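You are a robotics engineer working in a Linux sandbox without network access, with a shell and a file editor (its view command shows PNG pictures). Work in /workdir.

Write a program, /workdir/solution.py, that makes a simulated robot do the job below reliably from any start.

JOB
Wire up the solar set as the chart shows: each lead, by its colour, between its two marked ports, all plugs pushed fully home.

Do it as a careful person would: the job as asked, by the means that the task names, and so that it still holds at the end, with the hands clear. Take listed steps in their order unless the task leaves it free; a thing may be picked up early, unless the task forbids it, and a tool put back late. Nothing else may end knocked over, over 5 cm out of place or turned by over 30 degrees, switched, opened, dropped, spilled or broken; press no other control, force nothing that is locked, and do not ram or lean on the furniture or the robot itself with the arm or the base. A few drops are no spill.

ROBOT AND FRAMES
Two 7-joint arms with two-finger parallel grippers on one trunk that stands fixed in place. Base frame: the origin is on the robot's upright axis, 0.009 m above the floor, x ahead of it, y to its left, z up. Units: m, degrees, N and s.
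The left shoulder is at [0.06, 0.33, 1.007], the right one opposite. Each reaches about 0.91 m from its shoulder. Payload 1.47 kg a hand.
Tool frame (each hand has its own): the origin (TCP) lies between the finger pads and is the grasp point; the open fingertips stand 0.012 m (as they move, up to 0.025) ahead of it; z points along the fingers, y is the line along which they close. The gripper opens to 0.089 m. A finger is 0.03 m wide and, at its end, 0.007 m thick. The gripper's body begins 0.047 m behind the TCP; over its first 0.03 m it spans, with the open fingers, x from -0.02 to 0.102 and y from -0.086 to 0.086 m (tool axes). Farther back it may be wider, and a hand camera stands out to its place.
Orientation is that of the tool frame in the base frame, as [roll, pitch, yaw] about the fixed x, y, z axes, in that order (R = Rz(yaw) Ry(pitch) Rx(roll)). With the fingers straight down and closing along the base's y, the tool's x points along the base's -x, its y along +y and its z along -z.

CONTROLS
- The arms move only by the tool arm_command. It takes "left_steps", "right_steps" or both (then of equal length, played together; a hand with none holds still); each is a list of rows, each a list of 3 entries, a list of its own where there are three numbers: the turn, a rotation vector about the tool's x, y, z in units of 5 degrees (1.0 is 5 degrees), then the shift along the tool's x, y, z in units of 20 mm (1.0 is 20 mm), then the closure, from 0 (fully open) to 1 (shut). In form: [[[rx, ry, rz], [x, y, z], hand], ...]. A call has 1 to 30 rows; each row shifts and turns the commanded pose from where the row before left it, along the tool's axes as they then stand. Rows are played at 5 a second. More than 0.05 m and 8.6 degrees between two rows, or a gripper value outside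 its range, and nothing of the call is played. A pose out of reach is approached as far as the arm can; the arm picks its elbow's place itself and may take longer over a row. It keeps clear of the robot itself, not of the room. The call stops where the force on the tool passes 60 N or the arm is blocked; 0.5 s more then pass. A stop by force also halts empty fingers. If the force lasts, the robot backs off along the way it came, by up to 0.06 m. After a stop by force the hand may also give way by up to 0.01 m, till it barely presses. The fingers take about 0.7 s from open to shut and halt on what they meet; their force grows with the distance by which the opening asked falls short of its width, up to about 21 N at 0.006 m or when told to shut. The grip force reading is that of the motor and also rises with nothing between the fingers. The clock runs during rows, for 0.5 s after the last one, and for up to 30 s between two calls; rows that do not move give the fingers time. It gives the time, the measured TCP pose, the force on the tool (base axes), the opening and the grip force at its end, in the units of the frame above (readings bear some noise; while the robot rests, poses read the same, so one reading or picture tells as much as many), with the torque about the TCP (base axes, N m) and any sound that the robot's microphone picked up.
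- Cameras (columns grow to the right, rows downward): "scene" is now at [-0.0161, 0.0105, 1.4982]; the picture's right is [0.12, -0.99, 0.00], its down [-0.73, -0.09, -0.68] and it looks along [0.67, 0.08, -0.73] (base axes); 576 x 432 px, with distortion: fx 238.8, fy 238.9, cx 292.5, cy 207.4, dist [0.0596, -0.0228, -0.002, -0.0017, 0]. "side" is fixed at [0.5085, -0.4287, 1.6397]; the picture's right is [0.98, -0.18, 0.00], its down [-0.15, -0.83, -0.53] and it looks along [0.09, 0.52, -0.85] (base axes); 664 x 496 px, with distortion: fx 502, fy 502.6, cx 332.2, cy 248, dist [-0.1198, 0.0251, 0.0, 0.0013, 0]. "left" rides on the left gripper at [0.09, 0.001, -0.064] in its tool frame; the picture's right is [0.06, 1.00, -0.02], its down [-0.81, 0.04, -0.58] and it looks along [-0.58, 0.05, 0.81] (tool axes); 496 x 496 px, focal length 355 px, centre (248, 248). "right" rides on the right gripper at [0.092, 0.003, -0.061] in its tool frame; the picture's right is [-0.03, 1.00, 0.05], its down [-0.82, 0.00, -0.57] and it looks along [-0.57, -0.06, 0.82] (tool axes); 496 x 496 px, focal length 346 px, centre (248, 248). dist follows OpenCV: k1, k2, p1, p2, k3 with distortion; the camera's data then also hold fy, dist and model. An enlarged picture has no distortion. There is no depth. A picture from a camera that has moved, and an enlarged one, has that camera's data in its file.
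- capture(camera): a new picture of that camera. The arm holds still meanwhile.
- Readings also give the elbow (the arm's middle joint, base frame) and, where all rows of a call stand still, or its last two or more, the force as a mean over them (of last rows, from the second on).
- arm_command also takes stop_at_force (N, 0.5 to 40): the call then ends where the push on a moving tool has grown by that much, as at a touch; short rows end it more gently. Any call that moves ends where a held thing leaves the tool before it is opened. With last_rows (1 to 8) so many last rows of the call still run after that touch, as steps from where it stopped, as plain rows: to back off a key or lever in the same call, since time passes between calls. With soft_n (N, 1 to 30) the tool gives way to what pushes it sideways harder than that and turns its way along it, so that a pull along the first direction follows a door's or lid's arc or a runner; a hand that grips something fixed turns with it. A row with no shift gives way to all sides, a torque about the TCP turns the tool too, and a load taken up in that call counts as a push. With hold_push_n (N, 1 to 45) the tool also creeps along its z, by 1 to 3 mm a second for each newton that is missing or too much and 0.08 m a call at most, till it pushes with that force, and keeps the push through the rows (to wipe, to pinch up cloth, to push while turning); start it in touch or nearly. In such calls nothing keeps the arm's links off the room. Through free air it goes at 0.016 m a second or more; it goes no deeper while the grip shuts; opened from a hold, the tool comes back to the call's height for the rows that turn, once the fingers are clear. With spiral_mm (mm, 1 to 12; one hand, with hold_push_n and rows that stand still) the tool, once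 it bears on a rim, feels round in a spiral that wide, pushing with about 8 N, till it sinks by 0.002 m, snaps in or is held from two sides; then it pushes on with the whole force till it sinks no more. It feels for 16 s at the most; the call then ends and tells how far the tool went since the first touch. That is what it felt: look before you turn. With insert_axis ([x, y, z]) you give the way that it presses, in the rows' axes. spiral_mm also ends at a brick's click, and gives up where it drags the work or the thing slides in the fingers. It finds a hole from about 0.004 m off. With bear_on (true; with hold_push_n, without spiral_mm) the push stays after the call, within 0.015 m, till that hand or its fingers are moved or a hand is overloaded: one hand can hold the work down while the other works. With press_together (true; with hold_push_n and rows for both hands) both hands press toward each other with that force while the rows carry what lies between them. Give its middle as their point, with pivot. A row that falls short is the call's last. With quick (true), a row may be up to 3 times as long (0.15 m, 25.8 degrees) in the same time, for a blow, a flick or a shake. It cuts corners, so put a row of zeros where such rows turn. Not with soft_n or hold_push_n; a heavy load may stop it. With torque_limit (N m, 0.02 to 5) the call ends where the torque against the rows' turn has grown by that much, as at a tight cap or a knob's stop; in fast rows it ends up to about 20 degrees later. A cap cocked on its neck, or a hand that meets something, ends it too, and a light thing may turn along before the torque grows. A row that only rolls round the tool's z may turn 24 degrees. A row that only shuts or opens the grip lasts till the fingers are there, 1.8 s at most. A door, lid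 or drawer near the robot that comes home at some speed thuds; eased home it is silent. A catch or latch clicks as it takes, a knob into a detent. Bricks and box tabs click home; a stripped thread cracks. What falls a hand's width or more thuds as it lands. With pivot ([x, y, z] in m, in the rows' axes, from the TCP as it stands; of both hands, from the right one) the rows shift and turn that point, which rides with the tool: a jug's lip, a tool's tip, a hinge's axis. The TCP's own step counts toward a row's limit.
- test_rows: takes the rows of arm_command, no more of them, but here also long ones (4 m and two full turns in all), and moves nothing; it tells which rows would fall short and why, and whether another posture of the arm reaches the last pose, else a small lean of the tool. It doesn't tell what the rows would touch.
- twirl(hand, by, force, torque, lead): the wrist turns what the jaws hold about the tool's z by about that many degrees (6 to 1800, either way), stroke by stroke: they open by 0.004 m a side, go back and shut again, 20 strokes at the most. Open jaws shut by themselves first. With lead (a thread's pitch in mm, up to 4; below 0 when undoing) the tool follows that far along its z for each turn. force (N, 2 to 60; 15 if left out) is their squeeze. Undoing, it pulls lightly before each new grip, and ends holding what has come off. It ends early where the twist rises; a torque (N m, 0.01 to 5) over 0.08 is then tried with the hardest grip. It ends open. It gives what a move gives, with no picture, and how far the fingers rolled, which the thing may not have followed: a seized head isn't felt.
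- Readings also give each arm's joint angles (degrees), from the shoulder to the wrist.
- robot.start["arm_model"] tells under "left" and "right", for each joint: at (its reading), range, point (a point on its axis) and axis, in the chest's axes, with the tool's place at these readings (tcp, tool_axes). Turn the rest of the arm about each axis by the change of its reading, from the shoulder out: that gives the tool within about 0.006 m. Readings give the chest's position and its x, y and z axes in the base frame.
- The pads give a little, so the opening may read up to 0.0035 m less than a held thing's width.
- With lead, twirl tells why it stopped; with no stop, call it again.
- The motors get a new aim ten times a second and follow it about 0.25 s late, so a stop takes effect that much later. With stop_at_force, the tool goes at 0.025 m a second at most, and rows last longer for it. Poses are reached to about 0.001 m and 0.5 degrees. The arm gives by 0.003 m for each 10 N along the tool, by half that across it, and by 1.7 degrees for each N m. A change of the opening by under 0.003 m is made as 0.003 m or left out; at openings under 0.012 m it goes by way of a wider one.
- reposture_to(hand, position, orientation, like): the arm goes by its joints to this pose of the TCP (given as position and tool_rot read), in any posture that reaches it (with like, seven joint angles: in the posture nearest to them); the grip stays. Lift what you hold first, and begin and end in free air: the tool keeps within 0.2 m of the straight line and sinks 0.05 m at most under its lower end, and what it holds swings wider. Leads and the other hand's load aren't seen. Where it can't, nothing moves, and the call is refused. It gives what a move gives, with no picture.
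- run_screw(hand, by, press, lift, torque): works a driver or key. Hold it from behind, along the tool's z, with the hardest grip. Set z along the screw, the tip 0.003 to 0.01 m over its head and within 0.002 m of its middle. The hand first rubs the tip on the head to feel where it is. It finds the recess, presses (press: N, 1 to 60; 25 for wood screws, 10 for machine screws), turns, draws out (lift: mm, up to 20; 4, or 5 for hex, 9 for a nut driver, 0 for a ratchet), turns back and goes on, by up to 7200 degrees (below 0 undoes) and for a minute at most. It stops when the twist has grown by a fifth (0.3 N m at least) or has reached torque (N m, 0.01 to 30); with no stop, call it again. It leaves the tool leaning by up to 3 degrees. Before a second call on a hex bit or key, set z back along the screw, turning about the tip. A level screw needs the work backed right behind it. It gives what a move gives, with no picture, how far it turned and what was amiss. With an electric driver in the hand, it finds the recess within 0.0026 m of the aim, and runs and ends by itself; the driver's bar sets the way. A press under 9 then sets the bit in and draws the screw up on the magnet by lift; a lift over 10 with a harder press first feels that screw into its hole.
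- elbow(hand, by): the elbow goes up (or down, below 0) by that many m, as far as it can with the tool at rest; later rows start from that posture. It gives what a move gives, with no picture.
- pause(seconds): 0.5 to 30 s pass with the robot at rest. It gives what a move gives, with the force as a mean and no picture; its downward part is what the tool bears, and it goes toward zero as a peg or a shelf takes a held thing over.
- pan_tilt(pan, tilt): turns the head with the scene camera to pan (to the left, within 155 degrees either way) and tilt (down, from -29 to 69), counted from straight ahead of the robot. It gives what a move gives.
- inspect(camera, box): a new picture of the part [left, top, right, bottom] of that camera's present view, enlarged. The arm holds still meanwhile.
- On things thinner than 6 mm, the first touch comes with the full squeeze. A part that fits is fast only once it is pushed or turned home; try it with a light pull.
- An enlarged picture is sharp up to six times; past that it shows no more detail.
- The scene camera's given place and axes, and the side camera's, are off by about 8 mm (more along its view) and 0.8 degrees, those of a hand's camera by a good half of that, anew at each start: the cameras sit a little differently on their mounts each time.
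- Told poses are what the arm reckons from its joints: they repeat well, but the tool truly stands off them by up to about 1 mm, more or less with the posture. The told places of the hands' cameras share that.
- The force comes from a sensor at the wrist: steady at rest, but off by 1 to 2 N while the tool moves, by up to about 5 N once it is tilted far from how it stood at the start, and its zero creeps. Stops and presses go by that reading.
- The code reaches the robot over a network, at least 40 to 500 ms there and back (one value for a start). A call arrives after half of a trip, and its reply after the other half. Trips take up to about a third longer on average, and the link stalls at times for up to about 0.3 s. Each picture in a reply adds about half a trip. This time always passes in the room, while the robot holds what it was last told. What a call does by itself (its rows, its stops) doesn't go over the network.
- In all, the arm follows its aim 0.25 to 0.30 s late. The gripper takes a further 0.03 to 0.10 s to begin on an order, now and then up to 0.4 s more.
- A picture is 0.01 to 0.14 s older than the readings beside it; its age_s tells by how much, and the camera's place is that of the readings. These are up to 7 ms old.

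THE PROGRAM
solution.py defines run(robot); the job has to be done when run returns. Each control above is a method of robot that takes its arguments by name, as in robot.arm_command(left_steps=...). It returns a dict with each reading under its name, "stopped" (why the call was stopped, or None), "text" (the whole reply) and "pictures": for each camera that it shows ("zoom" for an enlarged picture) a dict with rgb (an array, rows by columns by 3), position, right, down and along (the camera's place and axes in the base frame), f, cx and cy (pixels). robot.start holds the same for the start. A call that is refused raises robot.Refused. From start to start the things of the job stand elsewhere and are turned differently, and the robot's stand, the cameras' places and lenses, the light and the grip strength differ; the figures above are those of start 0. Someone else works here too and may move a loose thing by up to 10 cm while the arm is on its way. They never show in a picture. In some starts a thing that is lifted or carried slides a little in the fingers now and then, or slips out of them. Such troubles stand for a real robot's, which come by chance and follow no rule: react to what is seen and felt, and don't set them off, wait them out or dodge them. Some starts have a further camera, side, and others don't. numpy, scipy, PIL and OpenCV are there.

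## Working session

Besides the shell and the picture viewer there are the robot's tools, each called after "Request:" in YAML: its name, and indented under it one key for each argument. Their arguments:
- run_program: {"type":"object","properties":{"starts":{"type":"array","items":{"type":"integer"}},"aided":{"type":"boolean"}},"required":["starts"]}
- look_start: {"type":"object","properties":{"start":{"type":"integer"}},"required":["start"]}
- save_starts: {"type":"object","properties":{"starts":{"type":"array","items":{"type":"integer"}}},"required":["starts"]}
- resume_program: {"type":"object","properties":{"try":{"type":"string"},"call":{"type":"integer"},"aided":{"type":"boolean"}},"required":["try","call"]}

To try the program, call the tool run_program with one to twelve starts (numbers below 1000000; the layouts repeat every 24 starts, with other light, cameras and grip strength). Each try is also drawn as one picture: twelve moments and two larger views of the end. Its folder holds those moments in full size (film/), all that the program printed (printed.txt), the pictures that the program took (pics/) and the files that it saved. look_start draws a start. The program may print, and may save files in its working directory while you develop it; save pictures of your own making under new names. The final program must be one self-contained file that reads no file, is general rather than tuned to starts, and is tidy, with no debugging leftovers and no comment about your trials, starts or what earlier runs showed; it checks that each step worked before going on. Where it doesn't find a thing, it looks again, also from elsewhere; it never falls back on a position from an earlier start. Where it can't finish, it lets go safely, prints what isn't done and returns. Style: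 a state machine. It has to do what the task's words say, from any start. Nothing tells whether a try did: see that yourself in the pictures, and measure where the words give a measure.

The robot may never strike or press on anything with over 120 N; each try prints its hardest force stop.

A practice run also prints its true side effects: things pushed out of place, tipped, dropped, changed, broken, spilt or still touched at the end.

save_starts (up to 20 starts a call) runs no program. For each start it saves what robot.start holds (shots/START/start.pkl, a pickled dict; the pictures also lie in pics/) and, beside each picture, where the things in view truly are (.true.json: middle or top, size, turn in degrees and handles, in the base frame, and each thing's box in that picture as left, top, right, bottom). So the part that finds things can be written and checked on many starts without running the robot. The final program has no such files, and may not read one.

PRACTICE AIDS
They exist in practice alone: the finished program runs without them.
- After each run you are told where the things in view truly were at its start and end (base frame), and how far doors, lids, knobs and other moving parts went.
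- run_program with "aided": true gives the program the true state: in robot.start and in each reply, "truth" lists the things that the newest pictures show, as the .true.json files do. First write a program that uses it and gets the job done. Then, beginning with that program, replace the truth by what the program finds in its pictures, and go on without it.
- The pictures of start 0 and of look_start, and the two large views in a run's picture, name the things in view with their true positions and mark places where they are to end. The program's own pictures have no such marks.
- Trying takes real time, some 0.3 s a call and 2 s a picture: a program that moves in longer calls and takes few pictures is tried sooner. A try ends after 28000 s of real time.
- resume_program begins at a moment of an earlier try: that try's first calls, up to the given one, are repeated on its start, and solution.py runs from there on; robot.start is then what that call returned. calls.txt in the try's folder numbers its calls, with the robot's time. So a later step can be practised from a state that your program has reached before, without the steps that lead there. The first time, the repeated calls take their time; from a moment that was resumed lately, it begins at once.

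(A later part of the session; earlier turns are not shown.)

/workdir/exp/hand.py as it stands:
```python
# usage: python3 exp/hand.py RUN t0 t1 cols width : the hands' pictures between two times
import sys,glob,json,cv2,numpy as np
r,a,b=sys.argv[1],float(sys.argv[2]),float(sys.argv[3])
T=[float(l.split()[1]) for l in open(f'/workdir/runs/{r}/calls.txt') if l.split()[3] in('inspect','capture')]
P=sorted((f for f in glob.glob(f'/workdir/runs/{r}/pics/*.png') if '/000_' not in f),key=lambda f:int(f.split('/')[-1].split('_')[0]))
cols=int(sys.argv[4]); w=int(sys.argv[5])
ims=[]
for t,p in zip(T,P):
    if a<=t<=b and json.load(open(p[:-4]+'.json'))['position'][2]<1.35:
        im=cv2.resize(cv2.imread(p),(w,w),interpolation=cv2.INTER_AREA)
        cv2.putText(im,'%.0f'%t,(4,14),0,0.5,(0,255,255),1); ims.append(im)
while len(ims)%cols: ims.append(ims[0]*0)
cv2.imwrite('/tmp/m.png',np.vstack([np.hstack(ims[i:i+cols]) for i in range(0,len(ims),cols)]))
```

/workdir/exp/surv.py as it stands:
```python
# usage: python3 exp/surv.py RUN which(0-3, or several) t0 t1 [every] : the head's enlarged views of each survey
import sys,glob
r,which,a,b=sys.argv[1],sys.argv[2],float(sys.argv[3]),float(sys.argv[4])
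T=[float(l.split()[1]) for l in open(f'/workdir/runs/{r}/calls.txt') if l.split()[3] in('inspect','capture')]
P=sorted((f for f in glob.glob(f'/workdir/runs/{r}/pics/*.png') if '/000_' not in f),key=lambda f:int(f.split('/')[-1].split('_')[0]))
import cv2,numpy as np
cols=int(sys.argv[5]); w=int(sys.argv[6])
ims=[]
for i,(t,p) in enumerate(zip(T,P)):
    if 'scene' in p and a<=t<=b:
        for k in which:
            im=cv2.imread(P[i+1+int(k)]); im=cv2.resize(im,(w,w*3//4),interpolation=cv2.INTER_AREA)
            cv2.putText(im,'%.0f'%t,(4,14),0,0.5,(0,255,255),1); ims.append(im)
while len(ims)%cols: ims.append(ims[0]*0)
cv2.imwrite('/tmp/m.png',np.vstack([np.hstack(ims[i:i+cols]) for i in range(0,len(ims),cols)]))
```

View /tmp/m.png

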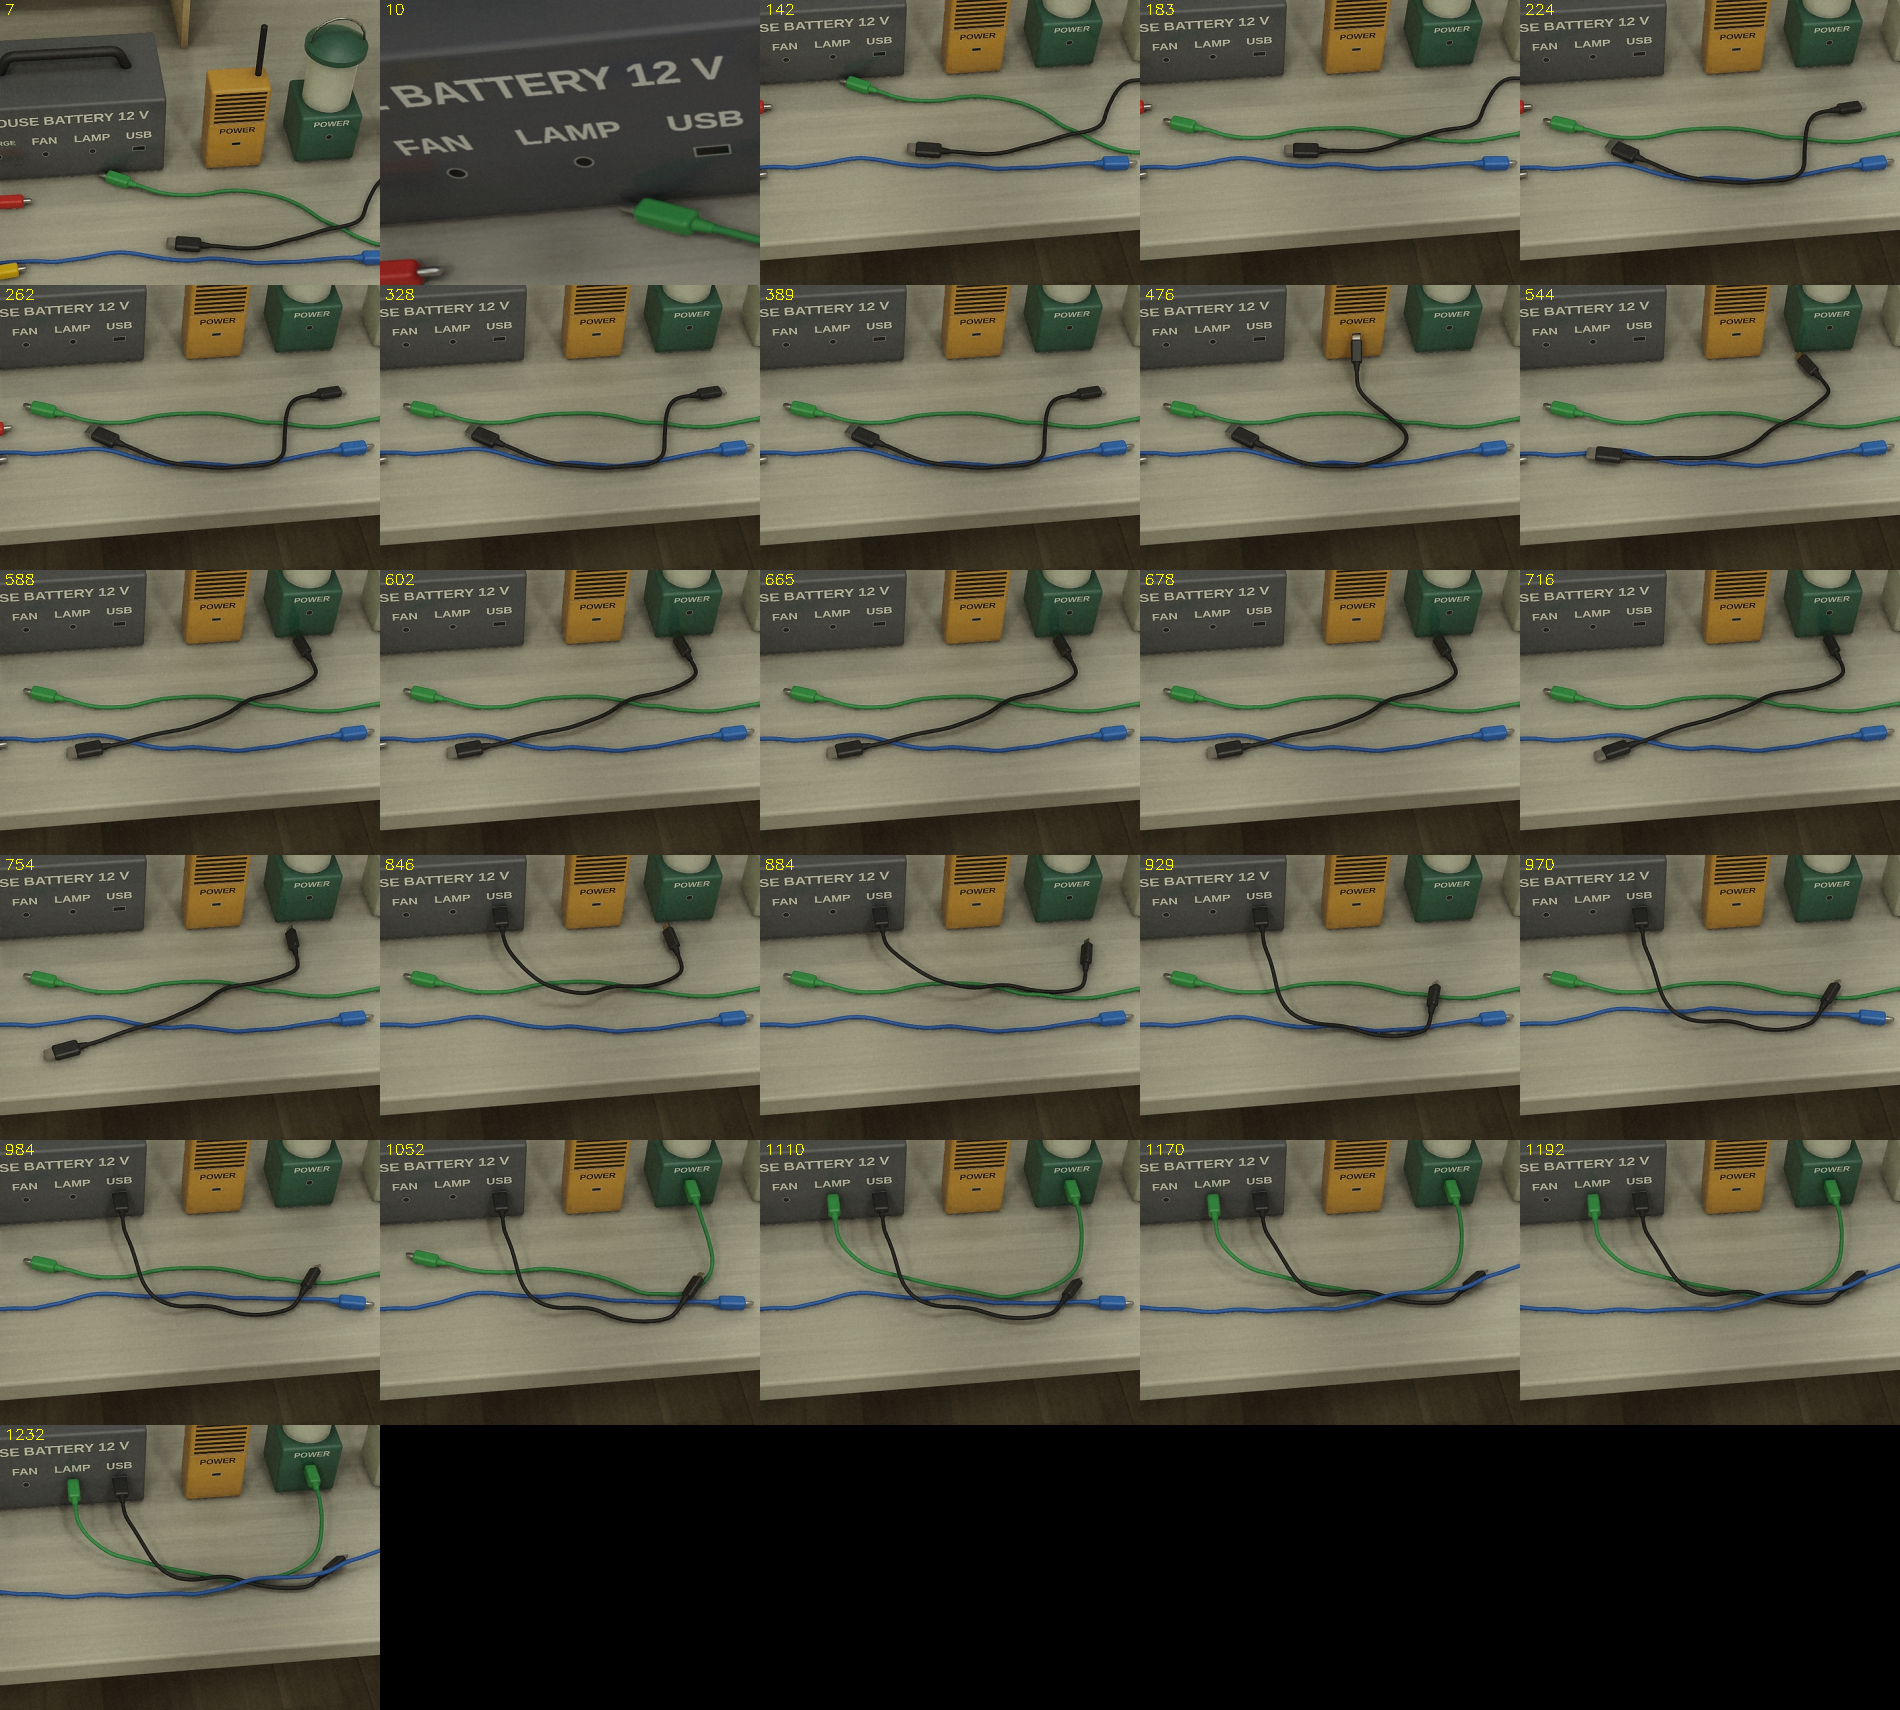

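```bash
cd /workdir && python3 exp/hand.py 059_start154 389 476 4 400 && cp /tmp/m.png /tmp/m1.png && python3 exp/surv.py 059_start154 2 1250 2000 5 380 && awk '$2>=420 && $2<=476' runs/059_start154/calls.txt | awk '{printf "%s:%s:%s ", $1,$2,substr($4,1,5)}'; sed -n 520,800p src/70_machine.py
```

```text
373:423.4:arm_c 374:424.2:arm_c 375:425.2:arm_c 376:426.3:pause 377:426.4:inspe 378:427.5:arm_c 379:434.6:arm_c 380:435.7:pause 381:435.8:inspe 382:435.9:inspe 383:438.4:arm_c 384:439.2:arm_c 385:440.0:arm_c 386:440.8:arm_c 387:442.1:arm_c 388:443.1:arm_c 389:444.1:arm_c 390:445.1:arm_c 391:446.1:arm_c 392:447.1:arm_c 393:448.1:arm_c 394:449.2:arm_c 395:450.2:arm_c 396:451.2:arm_c 397:452.2:arm_c 398:453.8:arm_c 399:454.9:pause 400:455.0:inspe 401:456.1:arm_c 402:457.8:arm_c 403:459.0:arm_c 404:461.8:arm_c 405:463.0:arm_c 406:463.1:test_ 407:463.9:arm_c 408:465.0:pause 409:465.1:inspe 410:465.3:test_ 411:466.7:arm_c 412:467.8:pause 413:467.8:inspe 414:468.0:test_ 415:469.4:arm_c 416:470.5:pause 417:470.5:inspe 418:473.9:arm_c                 self.crowded.add(errand.port)
                errand.port.attempts -= 1
                DBG.log('SETBACK no room')  # DBG
                return self.survey
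            self.failures.append(errand)
            raise Setback(f'the {arm.name} hand cannot get at the {plug.colour} plug')
        errand.grip = grip
        way = self.carrying_way(grip, errand.port)
        table = self.lower_onto(grip, way + [socket_pose(bench, errand.port, -0.015)],
                                (2.2 if len(bench.touches) > 1 else 4.5) * MM)
        error = self.seat_in_fingers(table)
        if grip.crossed:
            self.draw_back()
            if not (errand.port.springy or self.view.sheet.read(self.view.hanging, plug.middle)[0] > 0.5):
                errand.port.springy = True
                arm.set_opening(grip.opening)       # a plug that lay on a cord sinks level
                error = self.seat_in_fingers(table)
                errand.port.springy = False
        DBG.log('width', arm.width, plug.width, plug.length, plug.score, arm.force, grip.cost, grip.crowd, grip.crossed)  # DBG
        DBG.inhand(self, 'shut')  # DBG
        self.check_hold(error)
        bench.touches.append(table)
        bench.update_row()
        return self.carry_plug

    def draw_back(self):
        """Slides the plug between the fingers back from under another lead, or off it."""
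        grip, arm = self.errand.grip, self.errand.arm
        goal = arm.aim - ahead(heading_of(grip.axes[:, 0])) * DRAW_BACK
        arm.move(arm.aim + UP * 1.5 * MM)
        if not arm.move(goal + UP * 1.5 * MM, stop_at_force=8):
            raise Setback(f'the {self.errand.port.colour} plug is caught')
        arm.move(goal)

    def seat_in_fingers(self, table):
        """Grips the plug on the table, anew if need be; gives how much too far it sticks out of the fingers.

        If it wedges askew, the hand turns to it; where there is no room for that, a finger nudges it round."""
        errand, arm, opening = self.errand, self.errand.arm, self.errand.grip.opening
        error = self.shut_on_plug(table)
        for _ in range(3):
            if abs(error) < 2 * MM and not errand.askew:
                break
            heading, skew = heading_of(arm.aim_axes[:, 0]), errand.skew * errand.askew
            heel = arm.aim + arm.aim_axes @ HEEL + ahead(heading) * error
            for turn, nudge in ((skew, 0), (0, -1.3 * MM * skew), (0, 0)):
                axes = tool_axes(heading + turn, TILT)
                pose = heel + leftward(heading) * nudge - axes @ HEEL, axes
                if self.bench.clearance(*pose, opening) > 3 * MM and arm.kinematics.comfort(*pose) > 0:
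                    break
            arm.set_opening(opening)
            arm.move(*pose, stride=2 * MM, twist=3.0, stop_at_force=10)
            error = self.shut_on_plug(table)
        return error

    def shut_on_plug(self, table):
        """Shuts the fingers on the plug on the table; gives how much too far it sticks out of them."""
        errand, arm, partner = self.errand, self.errand.arm, self.partner(self.errand.port)
        arm.set_opening(0)
        if plug_kind(partner.colour, arm.width) != errand.port.kind and not partner.filled:
            errand.port = partner if arm in partner.as_seen_by else errand.port
        self.check_width()
        shoulder = arm.position + arm.axes @ HEEL + ahead(heading_of(arm.axes[:, 2])) * SHOULDER_LEAD
        width, height, _ = PLUG_SIZES[errand.port.kind]
        if errand.port.kind == 'round':
            height = max(height, arm.width - MM)
        elif arm.width > CORNERWISE * width:
            height *= 1.5
        errand.shoulder = arm.axes.T @ (at_height(shoulder, table + height / 2) - arm.position)
        return self.sight_shoulder()

    def sight_shoulder(self):
        """Looks by how much the held plug sticks out of the fingers farther than it should."""
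        errand, arm = self.errand, self.errand.arm
        heading, guess = heading_of(arm.axes[:, 2]), arm.position + arm.axes @ errand.shoulder
        view = arm.camera.enlarge_about(guess, 0.025)
        guess = arm.position + arm.axes @ errand.shoulder
        shoulder, errand.skew = held_shoulder(view, errand.port.colour, arm.width, guess, heading)
        errand.shoulder = arm.axes.T @ (shoulder - arm.position)
        DBG.log('hold', (shoulder - guess) @ ahead(heading) * 1000, arm.width, errand.shoulder[1] * -1000, errand.skew)  # DBG
        return (arm.axes @ (errand.shoulder - HEEL)) @ ahead(heading) - SHOULDER_LEAD

    def check_width(self):
        port, width = self.errand.port, self.errand.arm.width
        usual, height, _ = PLUG_SIZES[port.kind]
        most = 1.07 * np.hypot(usual, height) if self.errand.grip.crowd < 5 else 1.15 * usual
        mistaken = plug_kind(port.colour, width) != port.kind and not self.partner(port).filled
        if mistaken or not EDGEWISE * usual < width < most:
            DBG.log('bad width', width)  # DBG
            raise Setback(f'the fingers are not shut on the {port.colour} plug alone')

    def check_hold(self, error=None):
        """The fingers have to hold the right plug alone, and it has to stand clear of their toes."""
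        self.check_width()
        if not -3 * MM < (self.sight_shoulder() if error is None else error) < 4 * MM or self.errand.askew:
            raise Setback(f'the {self.errand.port.colour} plug does not sit well in the fingers')

    def carry_plug(self):
        errand, arm = self.errand, self.errand.arm
        arm.move(arm.aim + UP * 4 * MM)
        if not arm.follow(self.carrying_way(errand.grip, errand.port)[1:], stop_at_force=8):
            self.slacken(arm)
            raise Setback(f'the {errand.port.colour} plug did not come along')
        DBG.inhand(self, 'carried')  # DBG
        self.check_hold()
        return self.line_up

    def line_up(self):
        """Looks at the port from where the held plug was looked at, so that the camera's errors cancel."""
        errand, arm, heading = self.errand, self.errand.arm, self.bench.heading
        errand.socket = errand.port.place_for(arm)
        view = arm.camera.enlarge_about(errand.socket, 0.025)
        pixel = sight_port(view, errand.port, errand.socket, heading, 5 * MM)
        if pixel is not None:
            aside = (view.on_plane(pixel, errand.socket, ahead(heading)) - errand.socket) @ leftward(heading)
            DBG.log('aside', errand.port.kind, aside * 1000, (view.on_plane(pixel, errand.socket, ahead(heading)) - errand.socket)[2] * 1000, errand.shoulder[1] * -1000)  # DBG
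            errand.socket = errand.socket + leftward(heading) * aside * (abs(aside) < 4 * MM)
        else: DBG.log('aside', errand.port.kind, 'none')  # DBG
        arm.aim, arm.aim_axes = arm.position, arm.axes
        return self.push_plug

    def push_plug(self):
        """Pushes the held plug home; where its tip meets the rim, it tries again a little higher or lower."""
        bench, errand, arm, port = self.bench, self.errand, self.errand.arm, self.errand.port
        inward, axes, tip = ahead(bench.heading), tool_axes(bench.heading, TILT), PLUG_SIZES[port.kind][2]
        for left, up, most_on_rim in AIMS[len(port.missed_by) % len(AIMS)]:
            before = (errand.socket - axes @ errand.shoulder - inward * (tip + 3 * MM)
                      + (leftward(bench.heading) * left + UP * up) * MM)
            slack = arm.aim - arm.position
            way = [(at_height(before - inward * 3 * MM + slack, arm.aim[2]), axes), (before + slack, axes)]
            errand.missed = True
            if not arm.follow(way, 0.006):
                break
            arm.settle(before, 0.3 * MM)
            depth = self.push_on(axes, most_on_rim)
            if MM < depth < CAUGHT and port.kind != 'round':
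                depth = self.rock(depth, ROLLS)
            if CAUGHT < depth < tip:
                depth = self.rock(depth, PITCHES)
            DBG.log('pushed', (tip - depth) * 1000, arm.heard)  # DBG
            if not arm.heard_snap() and depth > CAUGHT and self.sight_shoulder() < -tip:
                break       # the plug has given way in the fingers
            if arm.heard_snap() or depth > CAUGHT:
                port.filled, port.plugged_by, port.plug_length = True, arm, errand.plug.length
                errand.missed = port.snapped = False
                self.crowded.clear()
                self.let_go(arm, arm.width + 0.01)
                DBG.inhand(self, 'left')  # DBG
                return self.check_plug
            arm.move(before - inward * 6 * MM, axes, stride=2 * MM)
            self.check_hold()
        raise Setback(f'the {port.colour} plug did not go into {port}')

    def push_on(self, axes, most_on_rim):
        """Pushes the held plug on from where it stands; gives how deep its tip has got into the port."""
        errand, arm = self.errand, self.errand.arm
        inward, tip = ahead(self.bench.heading), PLUG_SIZES[errand.port.kind][2]

        def depth_at(position):
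            return tip + (position + axes @ errand.shoulder - errand.socket) @ inward

        def enough(force, gain):
            depth = depth_at(arm.position)
            if depth < 2.3 * MM and gain < 0.4 * MM:
                return force > most_on_rim * (0.6 if depth < 0.2 * MM else 1)
            return force > USUAL_PUSH

        DBG.begin(errand.port, lambda p: tip - depth_at(p))  # DBG
        return depth_at(arm.push(inward, enough))

    def rock(self, depth, leans):
        """Leans a plug that has jammed part way in, pushing again at each lean; gives how deep it has got."""
        arm, mouth = self.errand.arm, self.errand.socket
        for pitch, roll in leans:
            if arm.heard_snap():
                break
            DBG.log('rock', pitch, roll, depth * 1000)  # DBG
            axes = tool_axes(self.bench.heading, TILT + pitch, roll)
            arm.move(mouth + axes @ arm.aim_axes.T @ (arm.aim - mouth), axes, twist=3.0, stop_at_force=15)
            depth = self.push_on(axes, 18)
        return depth

    # ------------------------------------------------------------ seeing that the plugs are home

    def next_check(self):
        self.errand = None
        if not self.to_check:
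            return self.survey
        port = self.to_check.pop()
        port.plugged_by.heard.clear()
        self.errand = Errand(port, Grip(port.plugged_by, *socket_pose(self.bench, port), 0.026))
        return self.check_plug

    def check_plug(self):
        """Looks from above how far the plug in a port stands off the device's face."""
        bench, errand, arm, port = self.bench, self.errand, self.errand.arm, self.errand.port
        self.checked.add(port)
        snapped = arm.heard_snap()
        port.home = port.home or snapped
        to_rear = -ahead(bench.heading) * port.plug_length
        view = bench.look_down(arm, port.colour, port.as_seen_by[arm] + to_rear, tool_axes(bench.heading, TILT))
        rear = Plug(port.colour, port.place_for(arm) + to_rear, bench.heading)
        DBG.near(self, view, [])  # DBG
        body = view.area([port.colour], rear.middle, rear.heading, range(-2, 14), range(-4, 5))
        gap = view.body_end(rear, -1, -3 * MM, 8 * MM)
        unmoved, errand.gap = errand.presses and abs(gap - errand.gap) < MM, gap
        port.filled = snapped and body > 60 or not bench.shows_empty(arm, port)
        DBG.log('gap', port, port.filled, body, gap * 1000, snapped)  # DBG
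        seen = port.filled and (body > 60 or port.colour == 'black')
        errand.snapped |= snapped
        port.snapped |= snapped
        if errand.snapped:      # what a press then leaves of the gap tells by how much the plug's length was misjudged
            widest = (0.5 if not errand.presses else 4 if unmoved else 2.5 if snapped else 1.2) * MM
        else:
            widest = 1.2 * MM if errand.presses > 1 else FLUSH
        port.home = seen and port.snapped and gap < widest
        if port.home and (errand.snapped or errand.presses > 1):
            port.plug_length += gap
        bench.update_row()
        if port.home or not port.filled:
            return self.next_check
        return self.press_plug if errand.presses < 3 else self.pull_plug

    def reach_around(self, position, axes):
        """Brings the open fingers down around a plug that is in its port, and shuts them."""
        arm, port = self.errand.arm, self.errand.port
        above = position + UP * 0.03
        for opening, force in ((0.026, 5), (0.04, 8)):
            if self.bench.fly(arm, above, axes, opening, [(position, axes)]):
                if arm.move(position, stop_at_force=force):
                    break
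                arm.move(above)
        else:
            raise Setback(f'the fingers cannot get at the plug in {port}')
        arm.settle(position)
        arm.set_opening(0)
        DBG.log('boot', arm.width, arm.force)  # DBG

    def press_plug(self):
        """Pushes a plug farther in: first by its body, rocking it if it jams, then with the toes behind its body."""
        errand, arm, port = self.errand, self.errand.arm, self.errand.port
        inward, axes = ahead(self.bench.heading), tool_axes(self.bench.heading, TILT)
        errand.socket = port.place_for(arm)
        shoulder = errand.socket - inward * errand.gap
        by_body = errand.presses < (1 if port.snapped else 2)
        if by_body:
            start = shoulder - inward * (SHOULDER_LEAD + 2 * MM) - UP * 0.012 - axes @ HEEL
        else:
            start = shoulder - inward * (port.plug_length + 2.5 * MM) - axes @ TOE
        errand.shoulder = axes.T @ (shoulder - start)
        self.reach_around(start, axes)
        if by_body and arm.width < 2 * MM:
            port.filled = False
            raise Setback(f'there is no plug in {port}')
        DBG.begin(port, lambda p: errand.gap + (start - p) @ inward)  # DBG
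        if arm.width > CORD_WIDTH:
            most, beyond = (FIRM_PUSH, errand.gap + 3 * MM) if by_body else (HARDEST_PUSH, errand.gap + 6 * MM)
            reached = arm.push(inward, lambda force, _: force > most or (arm.position - start) @ inward > beyond)
            if by_body and not errand.snapped and (reached - start) @ inward < errand.gap - 1.5 * MM:
                self.rock(0.0, PITCHES)
        DBG.log('pressed', (arm.position - start) * 1000, arm.heard)  # DBG
        self.let_go(arm, 0.026)
        errand.presses += 1
        self.checked -= {near for near in self.checked if near.home and level_distance(near.point, port.point) < 0.12}
        return self.check_plug

    def pull_plug(self):
        """Takes hold of a plug that will not go home, to lay it down and begin afresh."""
        port = self.errand.port
        if port.attempts < MOST_ATTEMPTS:
            self.reach_around(*socket_pose(self.bench, port, self.errand.gap))
            port.filled = False
            self.bench.update_row()
        raise Setback(f'the {port.colour} plug does not go home in {port}')

    # ------------------------------------------------------------ setbacks and the end

    def lay_down(self, errand):
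        """Puts what the fingers hold on the table; from the height of the ports, on a free spot close by."""
        bench, arm = self.bench, errand.arm
        heel, axes = arm.aim + arm.aim_axes @ HEEL, arm.aim_axes
```

View /tmp/m1.png

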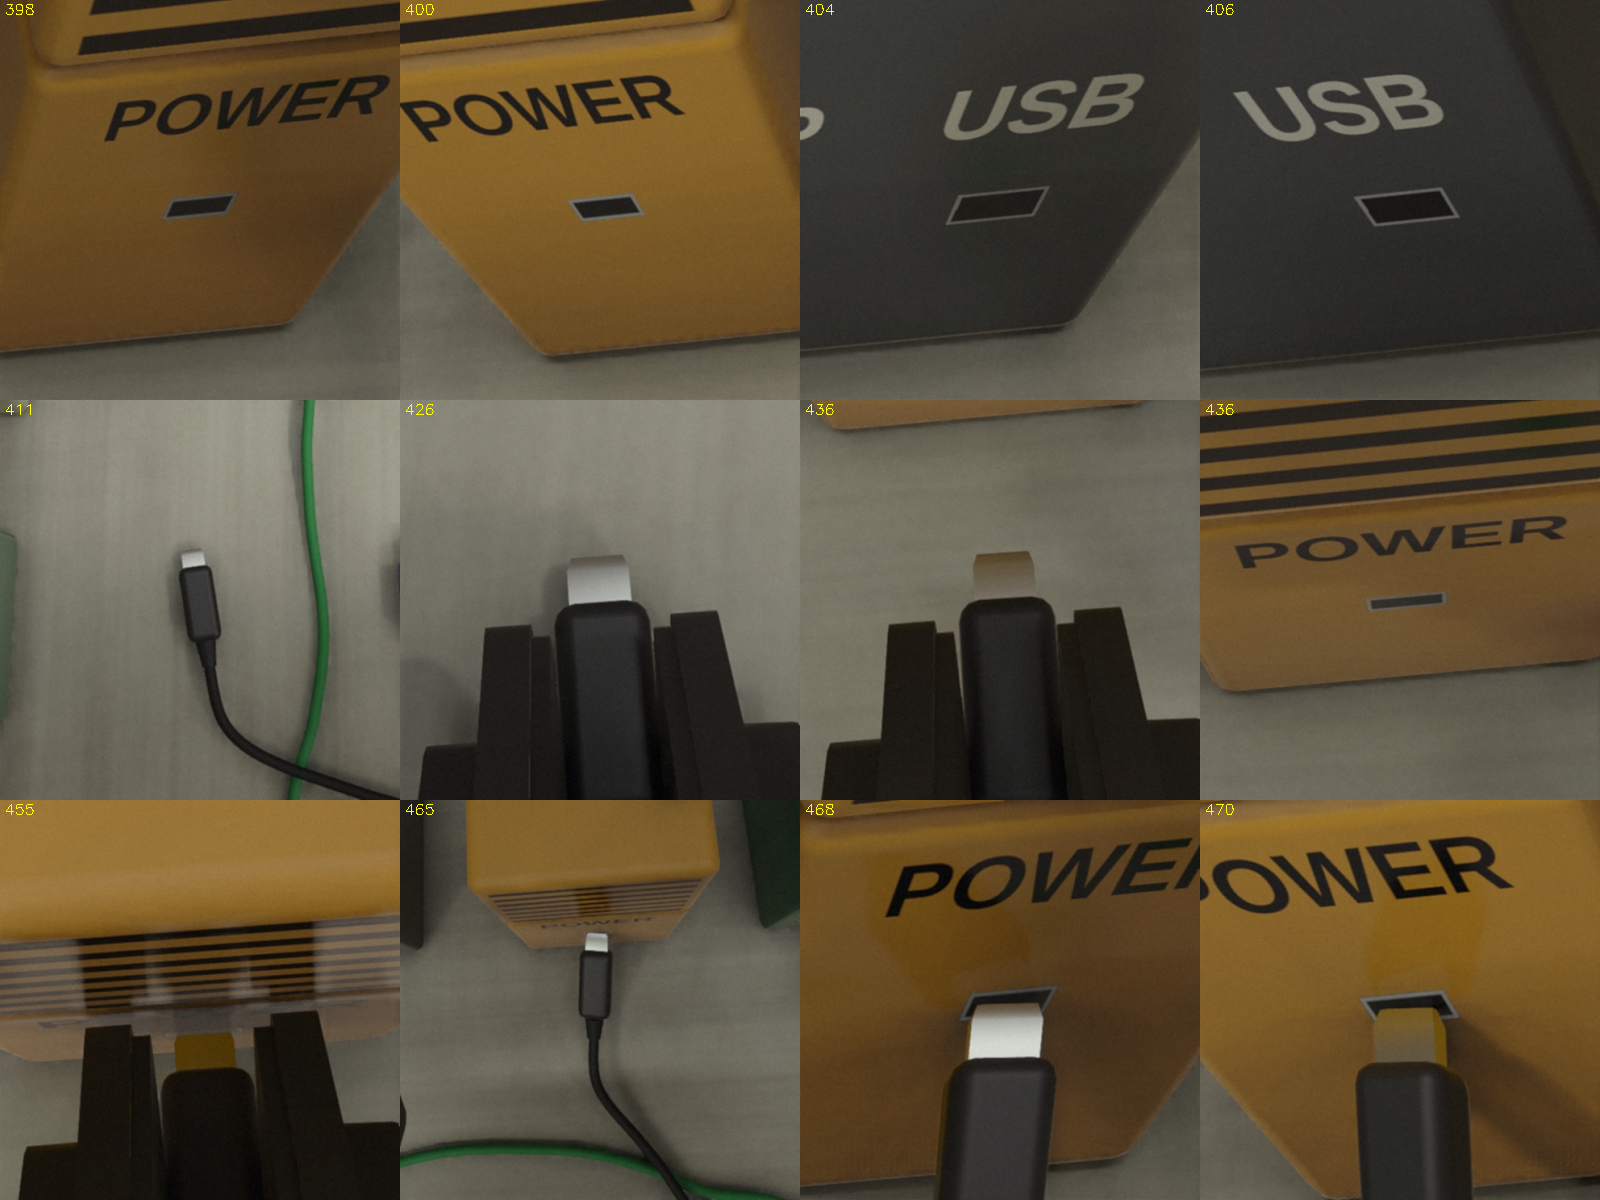

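View /tmp/m.png

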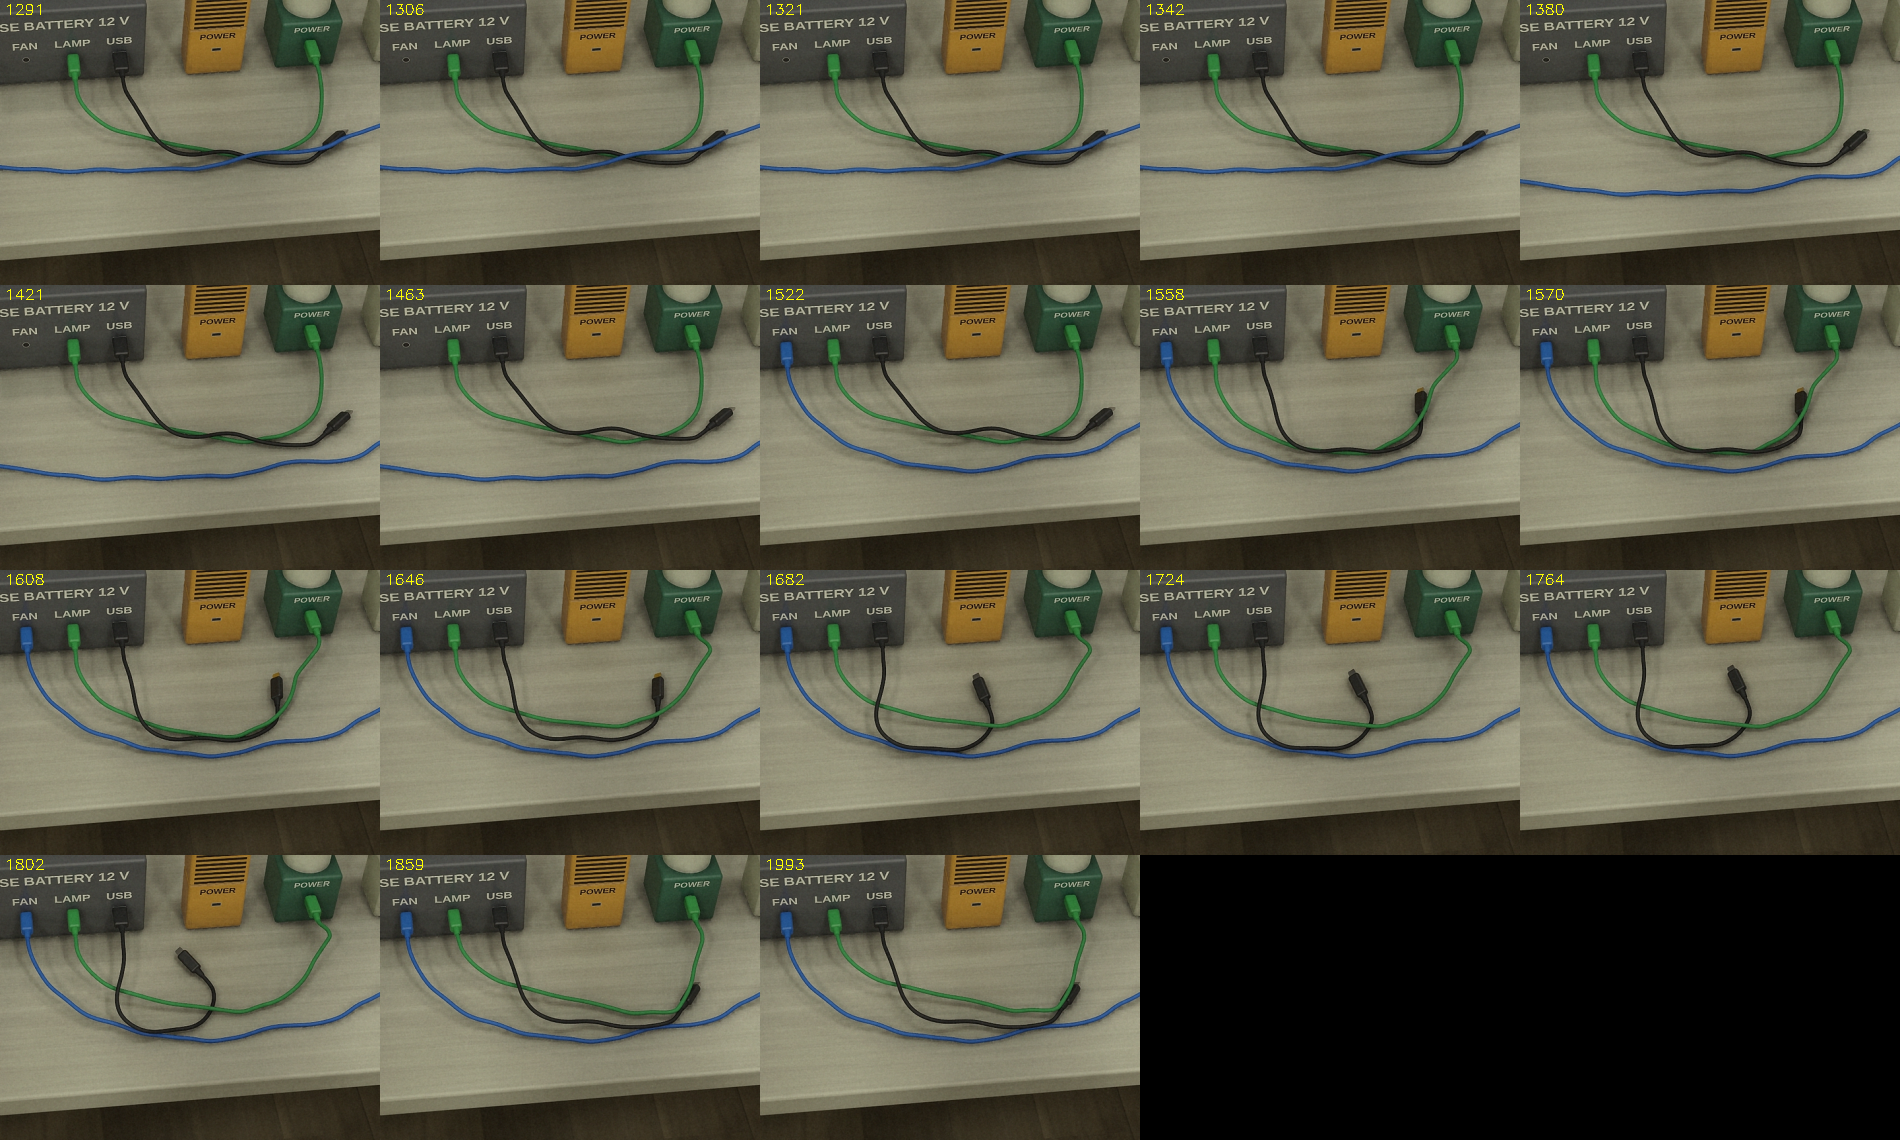

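```bash
cd /workdir && python3 exp/hand.py 059_start154 1380 1462 3 400 && cp /tmp/m.png /tmp/m1.png && python3 exp/hand.py 059_start154 1682 1858 5 380; python3 - <<'E'
import cv2,numpy as np
a,b=cv2.imread('/tmp/m1.png'),cv2.imread('/tmp/m.png')
w=max(a.shape[1],b.shape[1])
pad=lambda i:np.pad(i,((0,0),(0,w-i.shape[1]),(0,0)))
cv2.imwrite('/tmp/m.png',np.vstack([pad(a),pad(b)]))
E
for r in "1380 1421" "1682 1724" "1802 1859"; do set -- $r; awk -v a=$1 -v b=$2 '$2>=a && $2<=b' runs/059_start154/calls.txt | awk '{printf "%s:%s:%s ", $1,$2,substr($4,1,5)}'; echo; echo; done; sed -n 800,900p src/70_machine.py
```

```text
1163:1380.4:repos 1164:1380.5:captu 1165:1380.6:inspe 1166:1380.7:inspe 1167:1380.8:inspe 1168:1381.0:inspe 1169:1384.3:repos 1170:1384.4:test_ 1171:1386.0:arm_c 1172:1387.1:pause 1173:1387.2:inspe 1174:1389.1:arm_c 1175:1389.2:test_ 1176:1390.2:arm_c 1177:1392.2:arm_c 1178:1396.3:arm_c 1179:1397.1:arm_c 1180:1398.1:arm_c 1181:1399.2:pause 1182:1399.3:inspe 1183:1400.5:arm_c 1184:1401.5:arm_c 1185:1402.5:arm_c 1186:1403.6:pause 1187:1403.7:inspe 1188:1405.2:arm_c 1189:1406.2:arm_c 1190:1407.3:arm_c 1191:1408.1:arm_c 1192:1409.1:arm_c 1193:1410.8:arm_c 1194:1412.0:arm_c 1195:1416.0:arm_c 1196:1418.4:arm_c 

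1405:1682.0:inspe 1406:1682.2:inspe 1407:1682.3:inspe 1408:1684.1:arm_c 1409:1686.2:repos 1410:1686.2:test_ 1411:1688.1:arm_c 1412:1689.2:pause 1413:1689.2:inspe 1414:1690.8:arm_c 1415:1690.9:test_ 1416:1691.9:arm_c 1417:1693.9:arm_c 1418:1698.0:arm_c 1419:1698.8:arm_c 1420:1699.8:arm_c 1421:1700.9:pause 1422:1701.0:inspe 1423:1702.1:arm_c 1424:1703.1:arm_c 1425:1704.1:arm_c 1426:1705.2:pause 1427:1705.3:inspe 1428:1706.4:arm_c 1429:1707.4:arm_c 1430:1708.6:arm_c 1431:1709.5:arm_c 1432:1710.5:arm_c 1433:1712.2:arm_c 1434:1713.2:arm_c 1435:1717.2:arm_c 1436:1720.5:arm_c 1437:1723.6:repos 1438:1723.7:captu 1439:1723.8:inspe 1440:1724.0:inspe 

1502:1802.0:captu 1503:1802.1:inspe 1504:1802.2:inspe 1505:1802.3:inspe 1506:1802.5:inspe 1507:1804.3:arm_c 1508:1806.3:repos 1509:1806.4:test_ 1510:1808.8:arm_c 1511:1809.9:pause 1512:1810.0:inspe 1513:1811.5:arm_c 1514:1811.6:test_ 1515:1812.6:arm_c 1516:1814.6:arm_c 1517:1815.4:arm_c 1518:1816.2:arm_c 1519:1817.0:arm_c 1520:1820.9:arm_c 1521:1821.7:arm_c 1522:1822.7:arm_c 1523:1823.8:pause 1524:1823.9:inspe 1525:1824.8:arm_c 1526:1829.0:arm_c 1527:1830.1:pause 1528:1830.2:inspe 1529:1831.1:arm_c 1530:1832.2:arm_c 1531:1835.1:arm_c 1532:1835.2:test_ 1533:1839.9:arm_c 1534:1841.2:arm_c 1535:1843.6:arm_c 1536:1845.3:arm_c 1537:1847.0:arm_c 1538:1851.0:arm_c 1539:1853.5:arm_c 1540:1858.5:repos 1541:1858.6:captu 1542:1858.8:inspe 1543:1858.9:inspe 1544:1859.0:inspe 

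        heel, axes = arm.aim + arm.aim_axes @ HEEL, arm.aim_axes
        if heel[2] > bench.table + 0.025:
            heading = heading_of(axes[:, 0])
            spots = [bench.spot(bench.left_of(heel) + left, out)
                     for left in (0, 0.03, -0.03, 0.06, -0.06) for out in (0.06, 0.09, 0.12)]
            spot = min(spots, key=lambda spot: 8 * level_distance(spot, heel) + resting_cost(
                bench, self.view, Plug(errand.port.colour, spot + ahead(heading) * 0.012, heading), errand.port))
            arm.move(arm.aim - ahead(bench.heading) * max(0.06 - bench.out_of(heel), 0), stop_at_force=30)
            high = max(arm.aim[2], bench.table + 0.085)
            arm.follow([(at_height(arm.aim, high), axes), (at_height(spot - axes @ HEEL, high), axes)], stop_at_force=8)
        arm.move(at_height(arm.aim, bench.table - (axes @ HEEL)[2] + 2 * MM), stop_at_force=5)

    def spread_lead(self, errand):
        """Carries a plug away from its lead's fast end, since it is a tight loop that twists a plug onto its edge."""
        bench, arm, partner = self.bench, errand.arm, self.partner(errand.port)
        side = np.sign(bench.left_of(errand.port.point) - bench.left_of(partner.point))
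        heel = bench.spot(bench.left_of(errand.port.point) + side * self.dice.uniform(0.05, 0.09), 0.125, 0.02)
        axes = tool_axes(bench.heading + side * self.dice.uniform(70, 110), TILT)
        way = [(arm.aim + UP * 0.02, arm.aim_axes), (heel - axes @ HEEL, axes)]
        if partner.filled and min(bench.clearance(*pose, 0.025) for pose in arm.rows(way, 0.02, 10)[1]) > 0:
            DBG.log('spread')  # DBG
            if arm.can_follow(way) and not arm.follow(way, stop_at_force=5):
                self.slacken(arm)
            self.lay_down(errand)

    def tip_over(self, errand):
        """Rolls the hand about a flat plug that it holds on edge, so that the plug will fall onto its face."""
        bench, arm = self.bench, errand.arm
        pivot, poses = arm.aim + arm.aim_axes @ HEEL, []
        for angle in self.dice.permutation([55, -55]):
            roll = Rotation.from_rotvec(ahead(heading_of(arm.aim_axes[:, 0])) * angle, degrees=True).as_matrix()
            position, axes = pivot + roll @ (arm.aim - pivot), roll @ arm.aim_axes
            position[2] = bench.table + 3 * MM - (hand_outline(0.025) @ axes[2]).min()
            poses.append((position, axes))
        for position, axes in poses:
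            lifted = at_height(arm.aim, position[2] + 0.025)
            way = [(lifted, arm.aim_axes), (position + UP * 0.012, axes), (position, axes)]
            if bench.clearance(position, axes, 0.025) > 5 * MM and bench.wrist_passes(arm, way) and arm.can_follow(way):
                DBG.log('tip over', position)  # DBG
                arm.follow(way, stop_at_force=8)
                return

    def recover(self):
        """Lays down whatever the hand holds and takes the hand away."""
        errand, arm = self.errand, self.errand.arm
        self.errand = None
        if errand.hold is not None:
            self.failures.append(errand)
        if errand.missed:
            errand.port.missed_by.append(arm)
        if arm.closure == 1 and arm.width > MM:
            self.lay_down(errand)
            share = arm.width / PLUG_SIZES[errand.port.kind][0]
            if errand.plug and errand.port.kind != 'round' and arm.width > 7.5 * MM:
                if not EDGEWISE < share < CORNERWISE:
                    self.spread_lead(errand)
                if share < EDGEWISE:
                    self.tip_over(errand)
        if arm.aim[2] < self.bench.table + 0.1:
            self.let_go(arm, max(arm.width + 0.01 * (arm.closure == 1), 0.02))
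        return self.next_check

    def finish(self):
        """Tells what is left undone and takes both hands clear."""
        undone = [str(port) for port in self.bench.ports if not port.home]
        if undone or not self.bench.ports:
            print('Not done: no plug is home in', ', '.join(undone) or 'any port')
        for arm in self.bench.arms:
            self.bench.park(arm)
        DBG.end(self)  # DBG


def run(robot):
    Wiring(robot).run()
```

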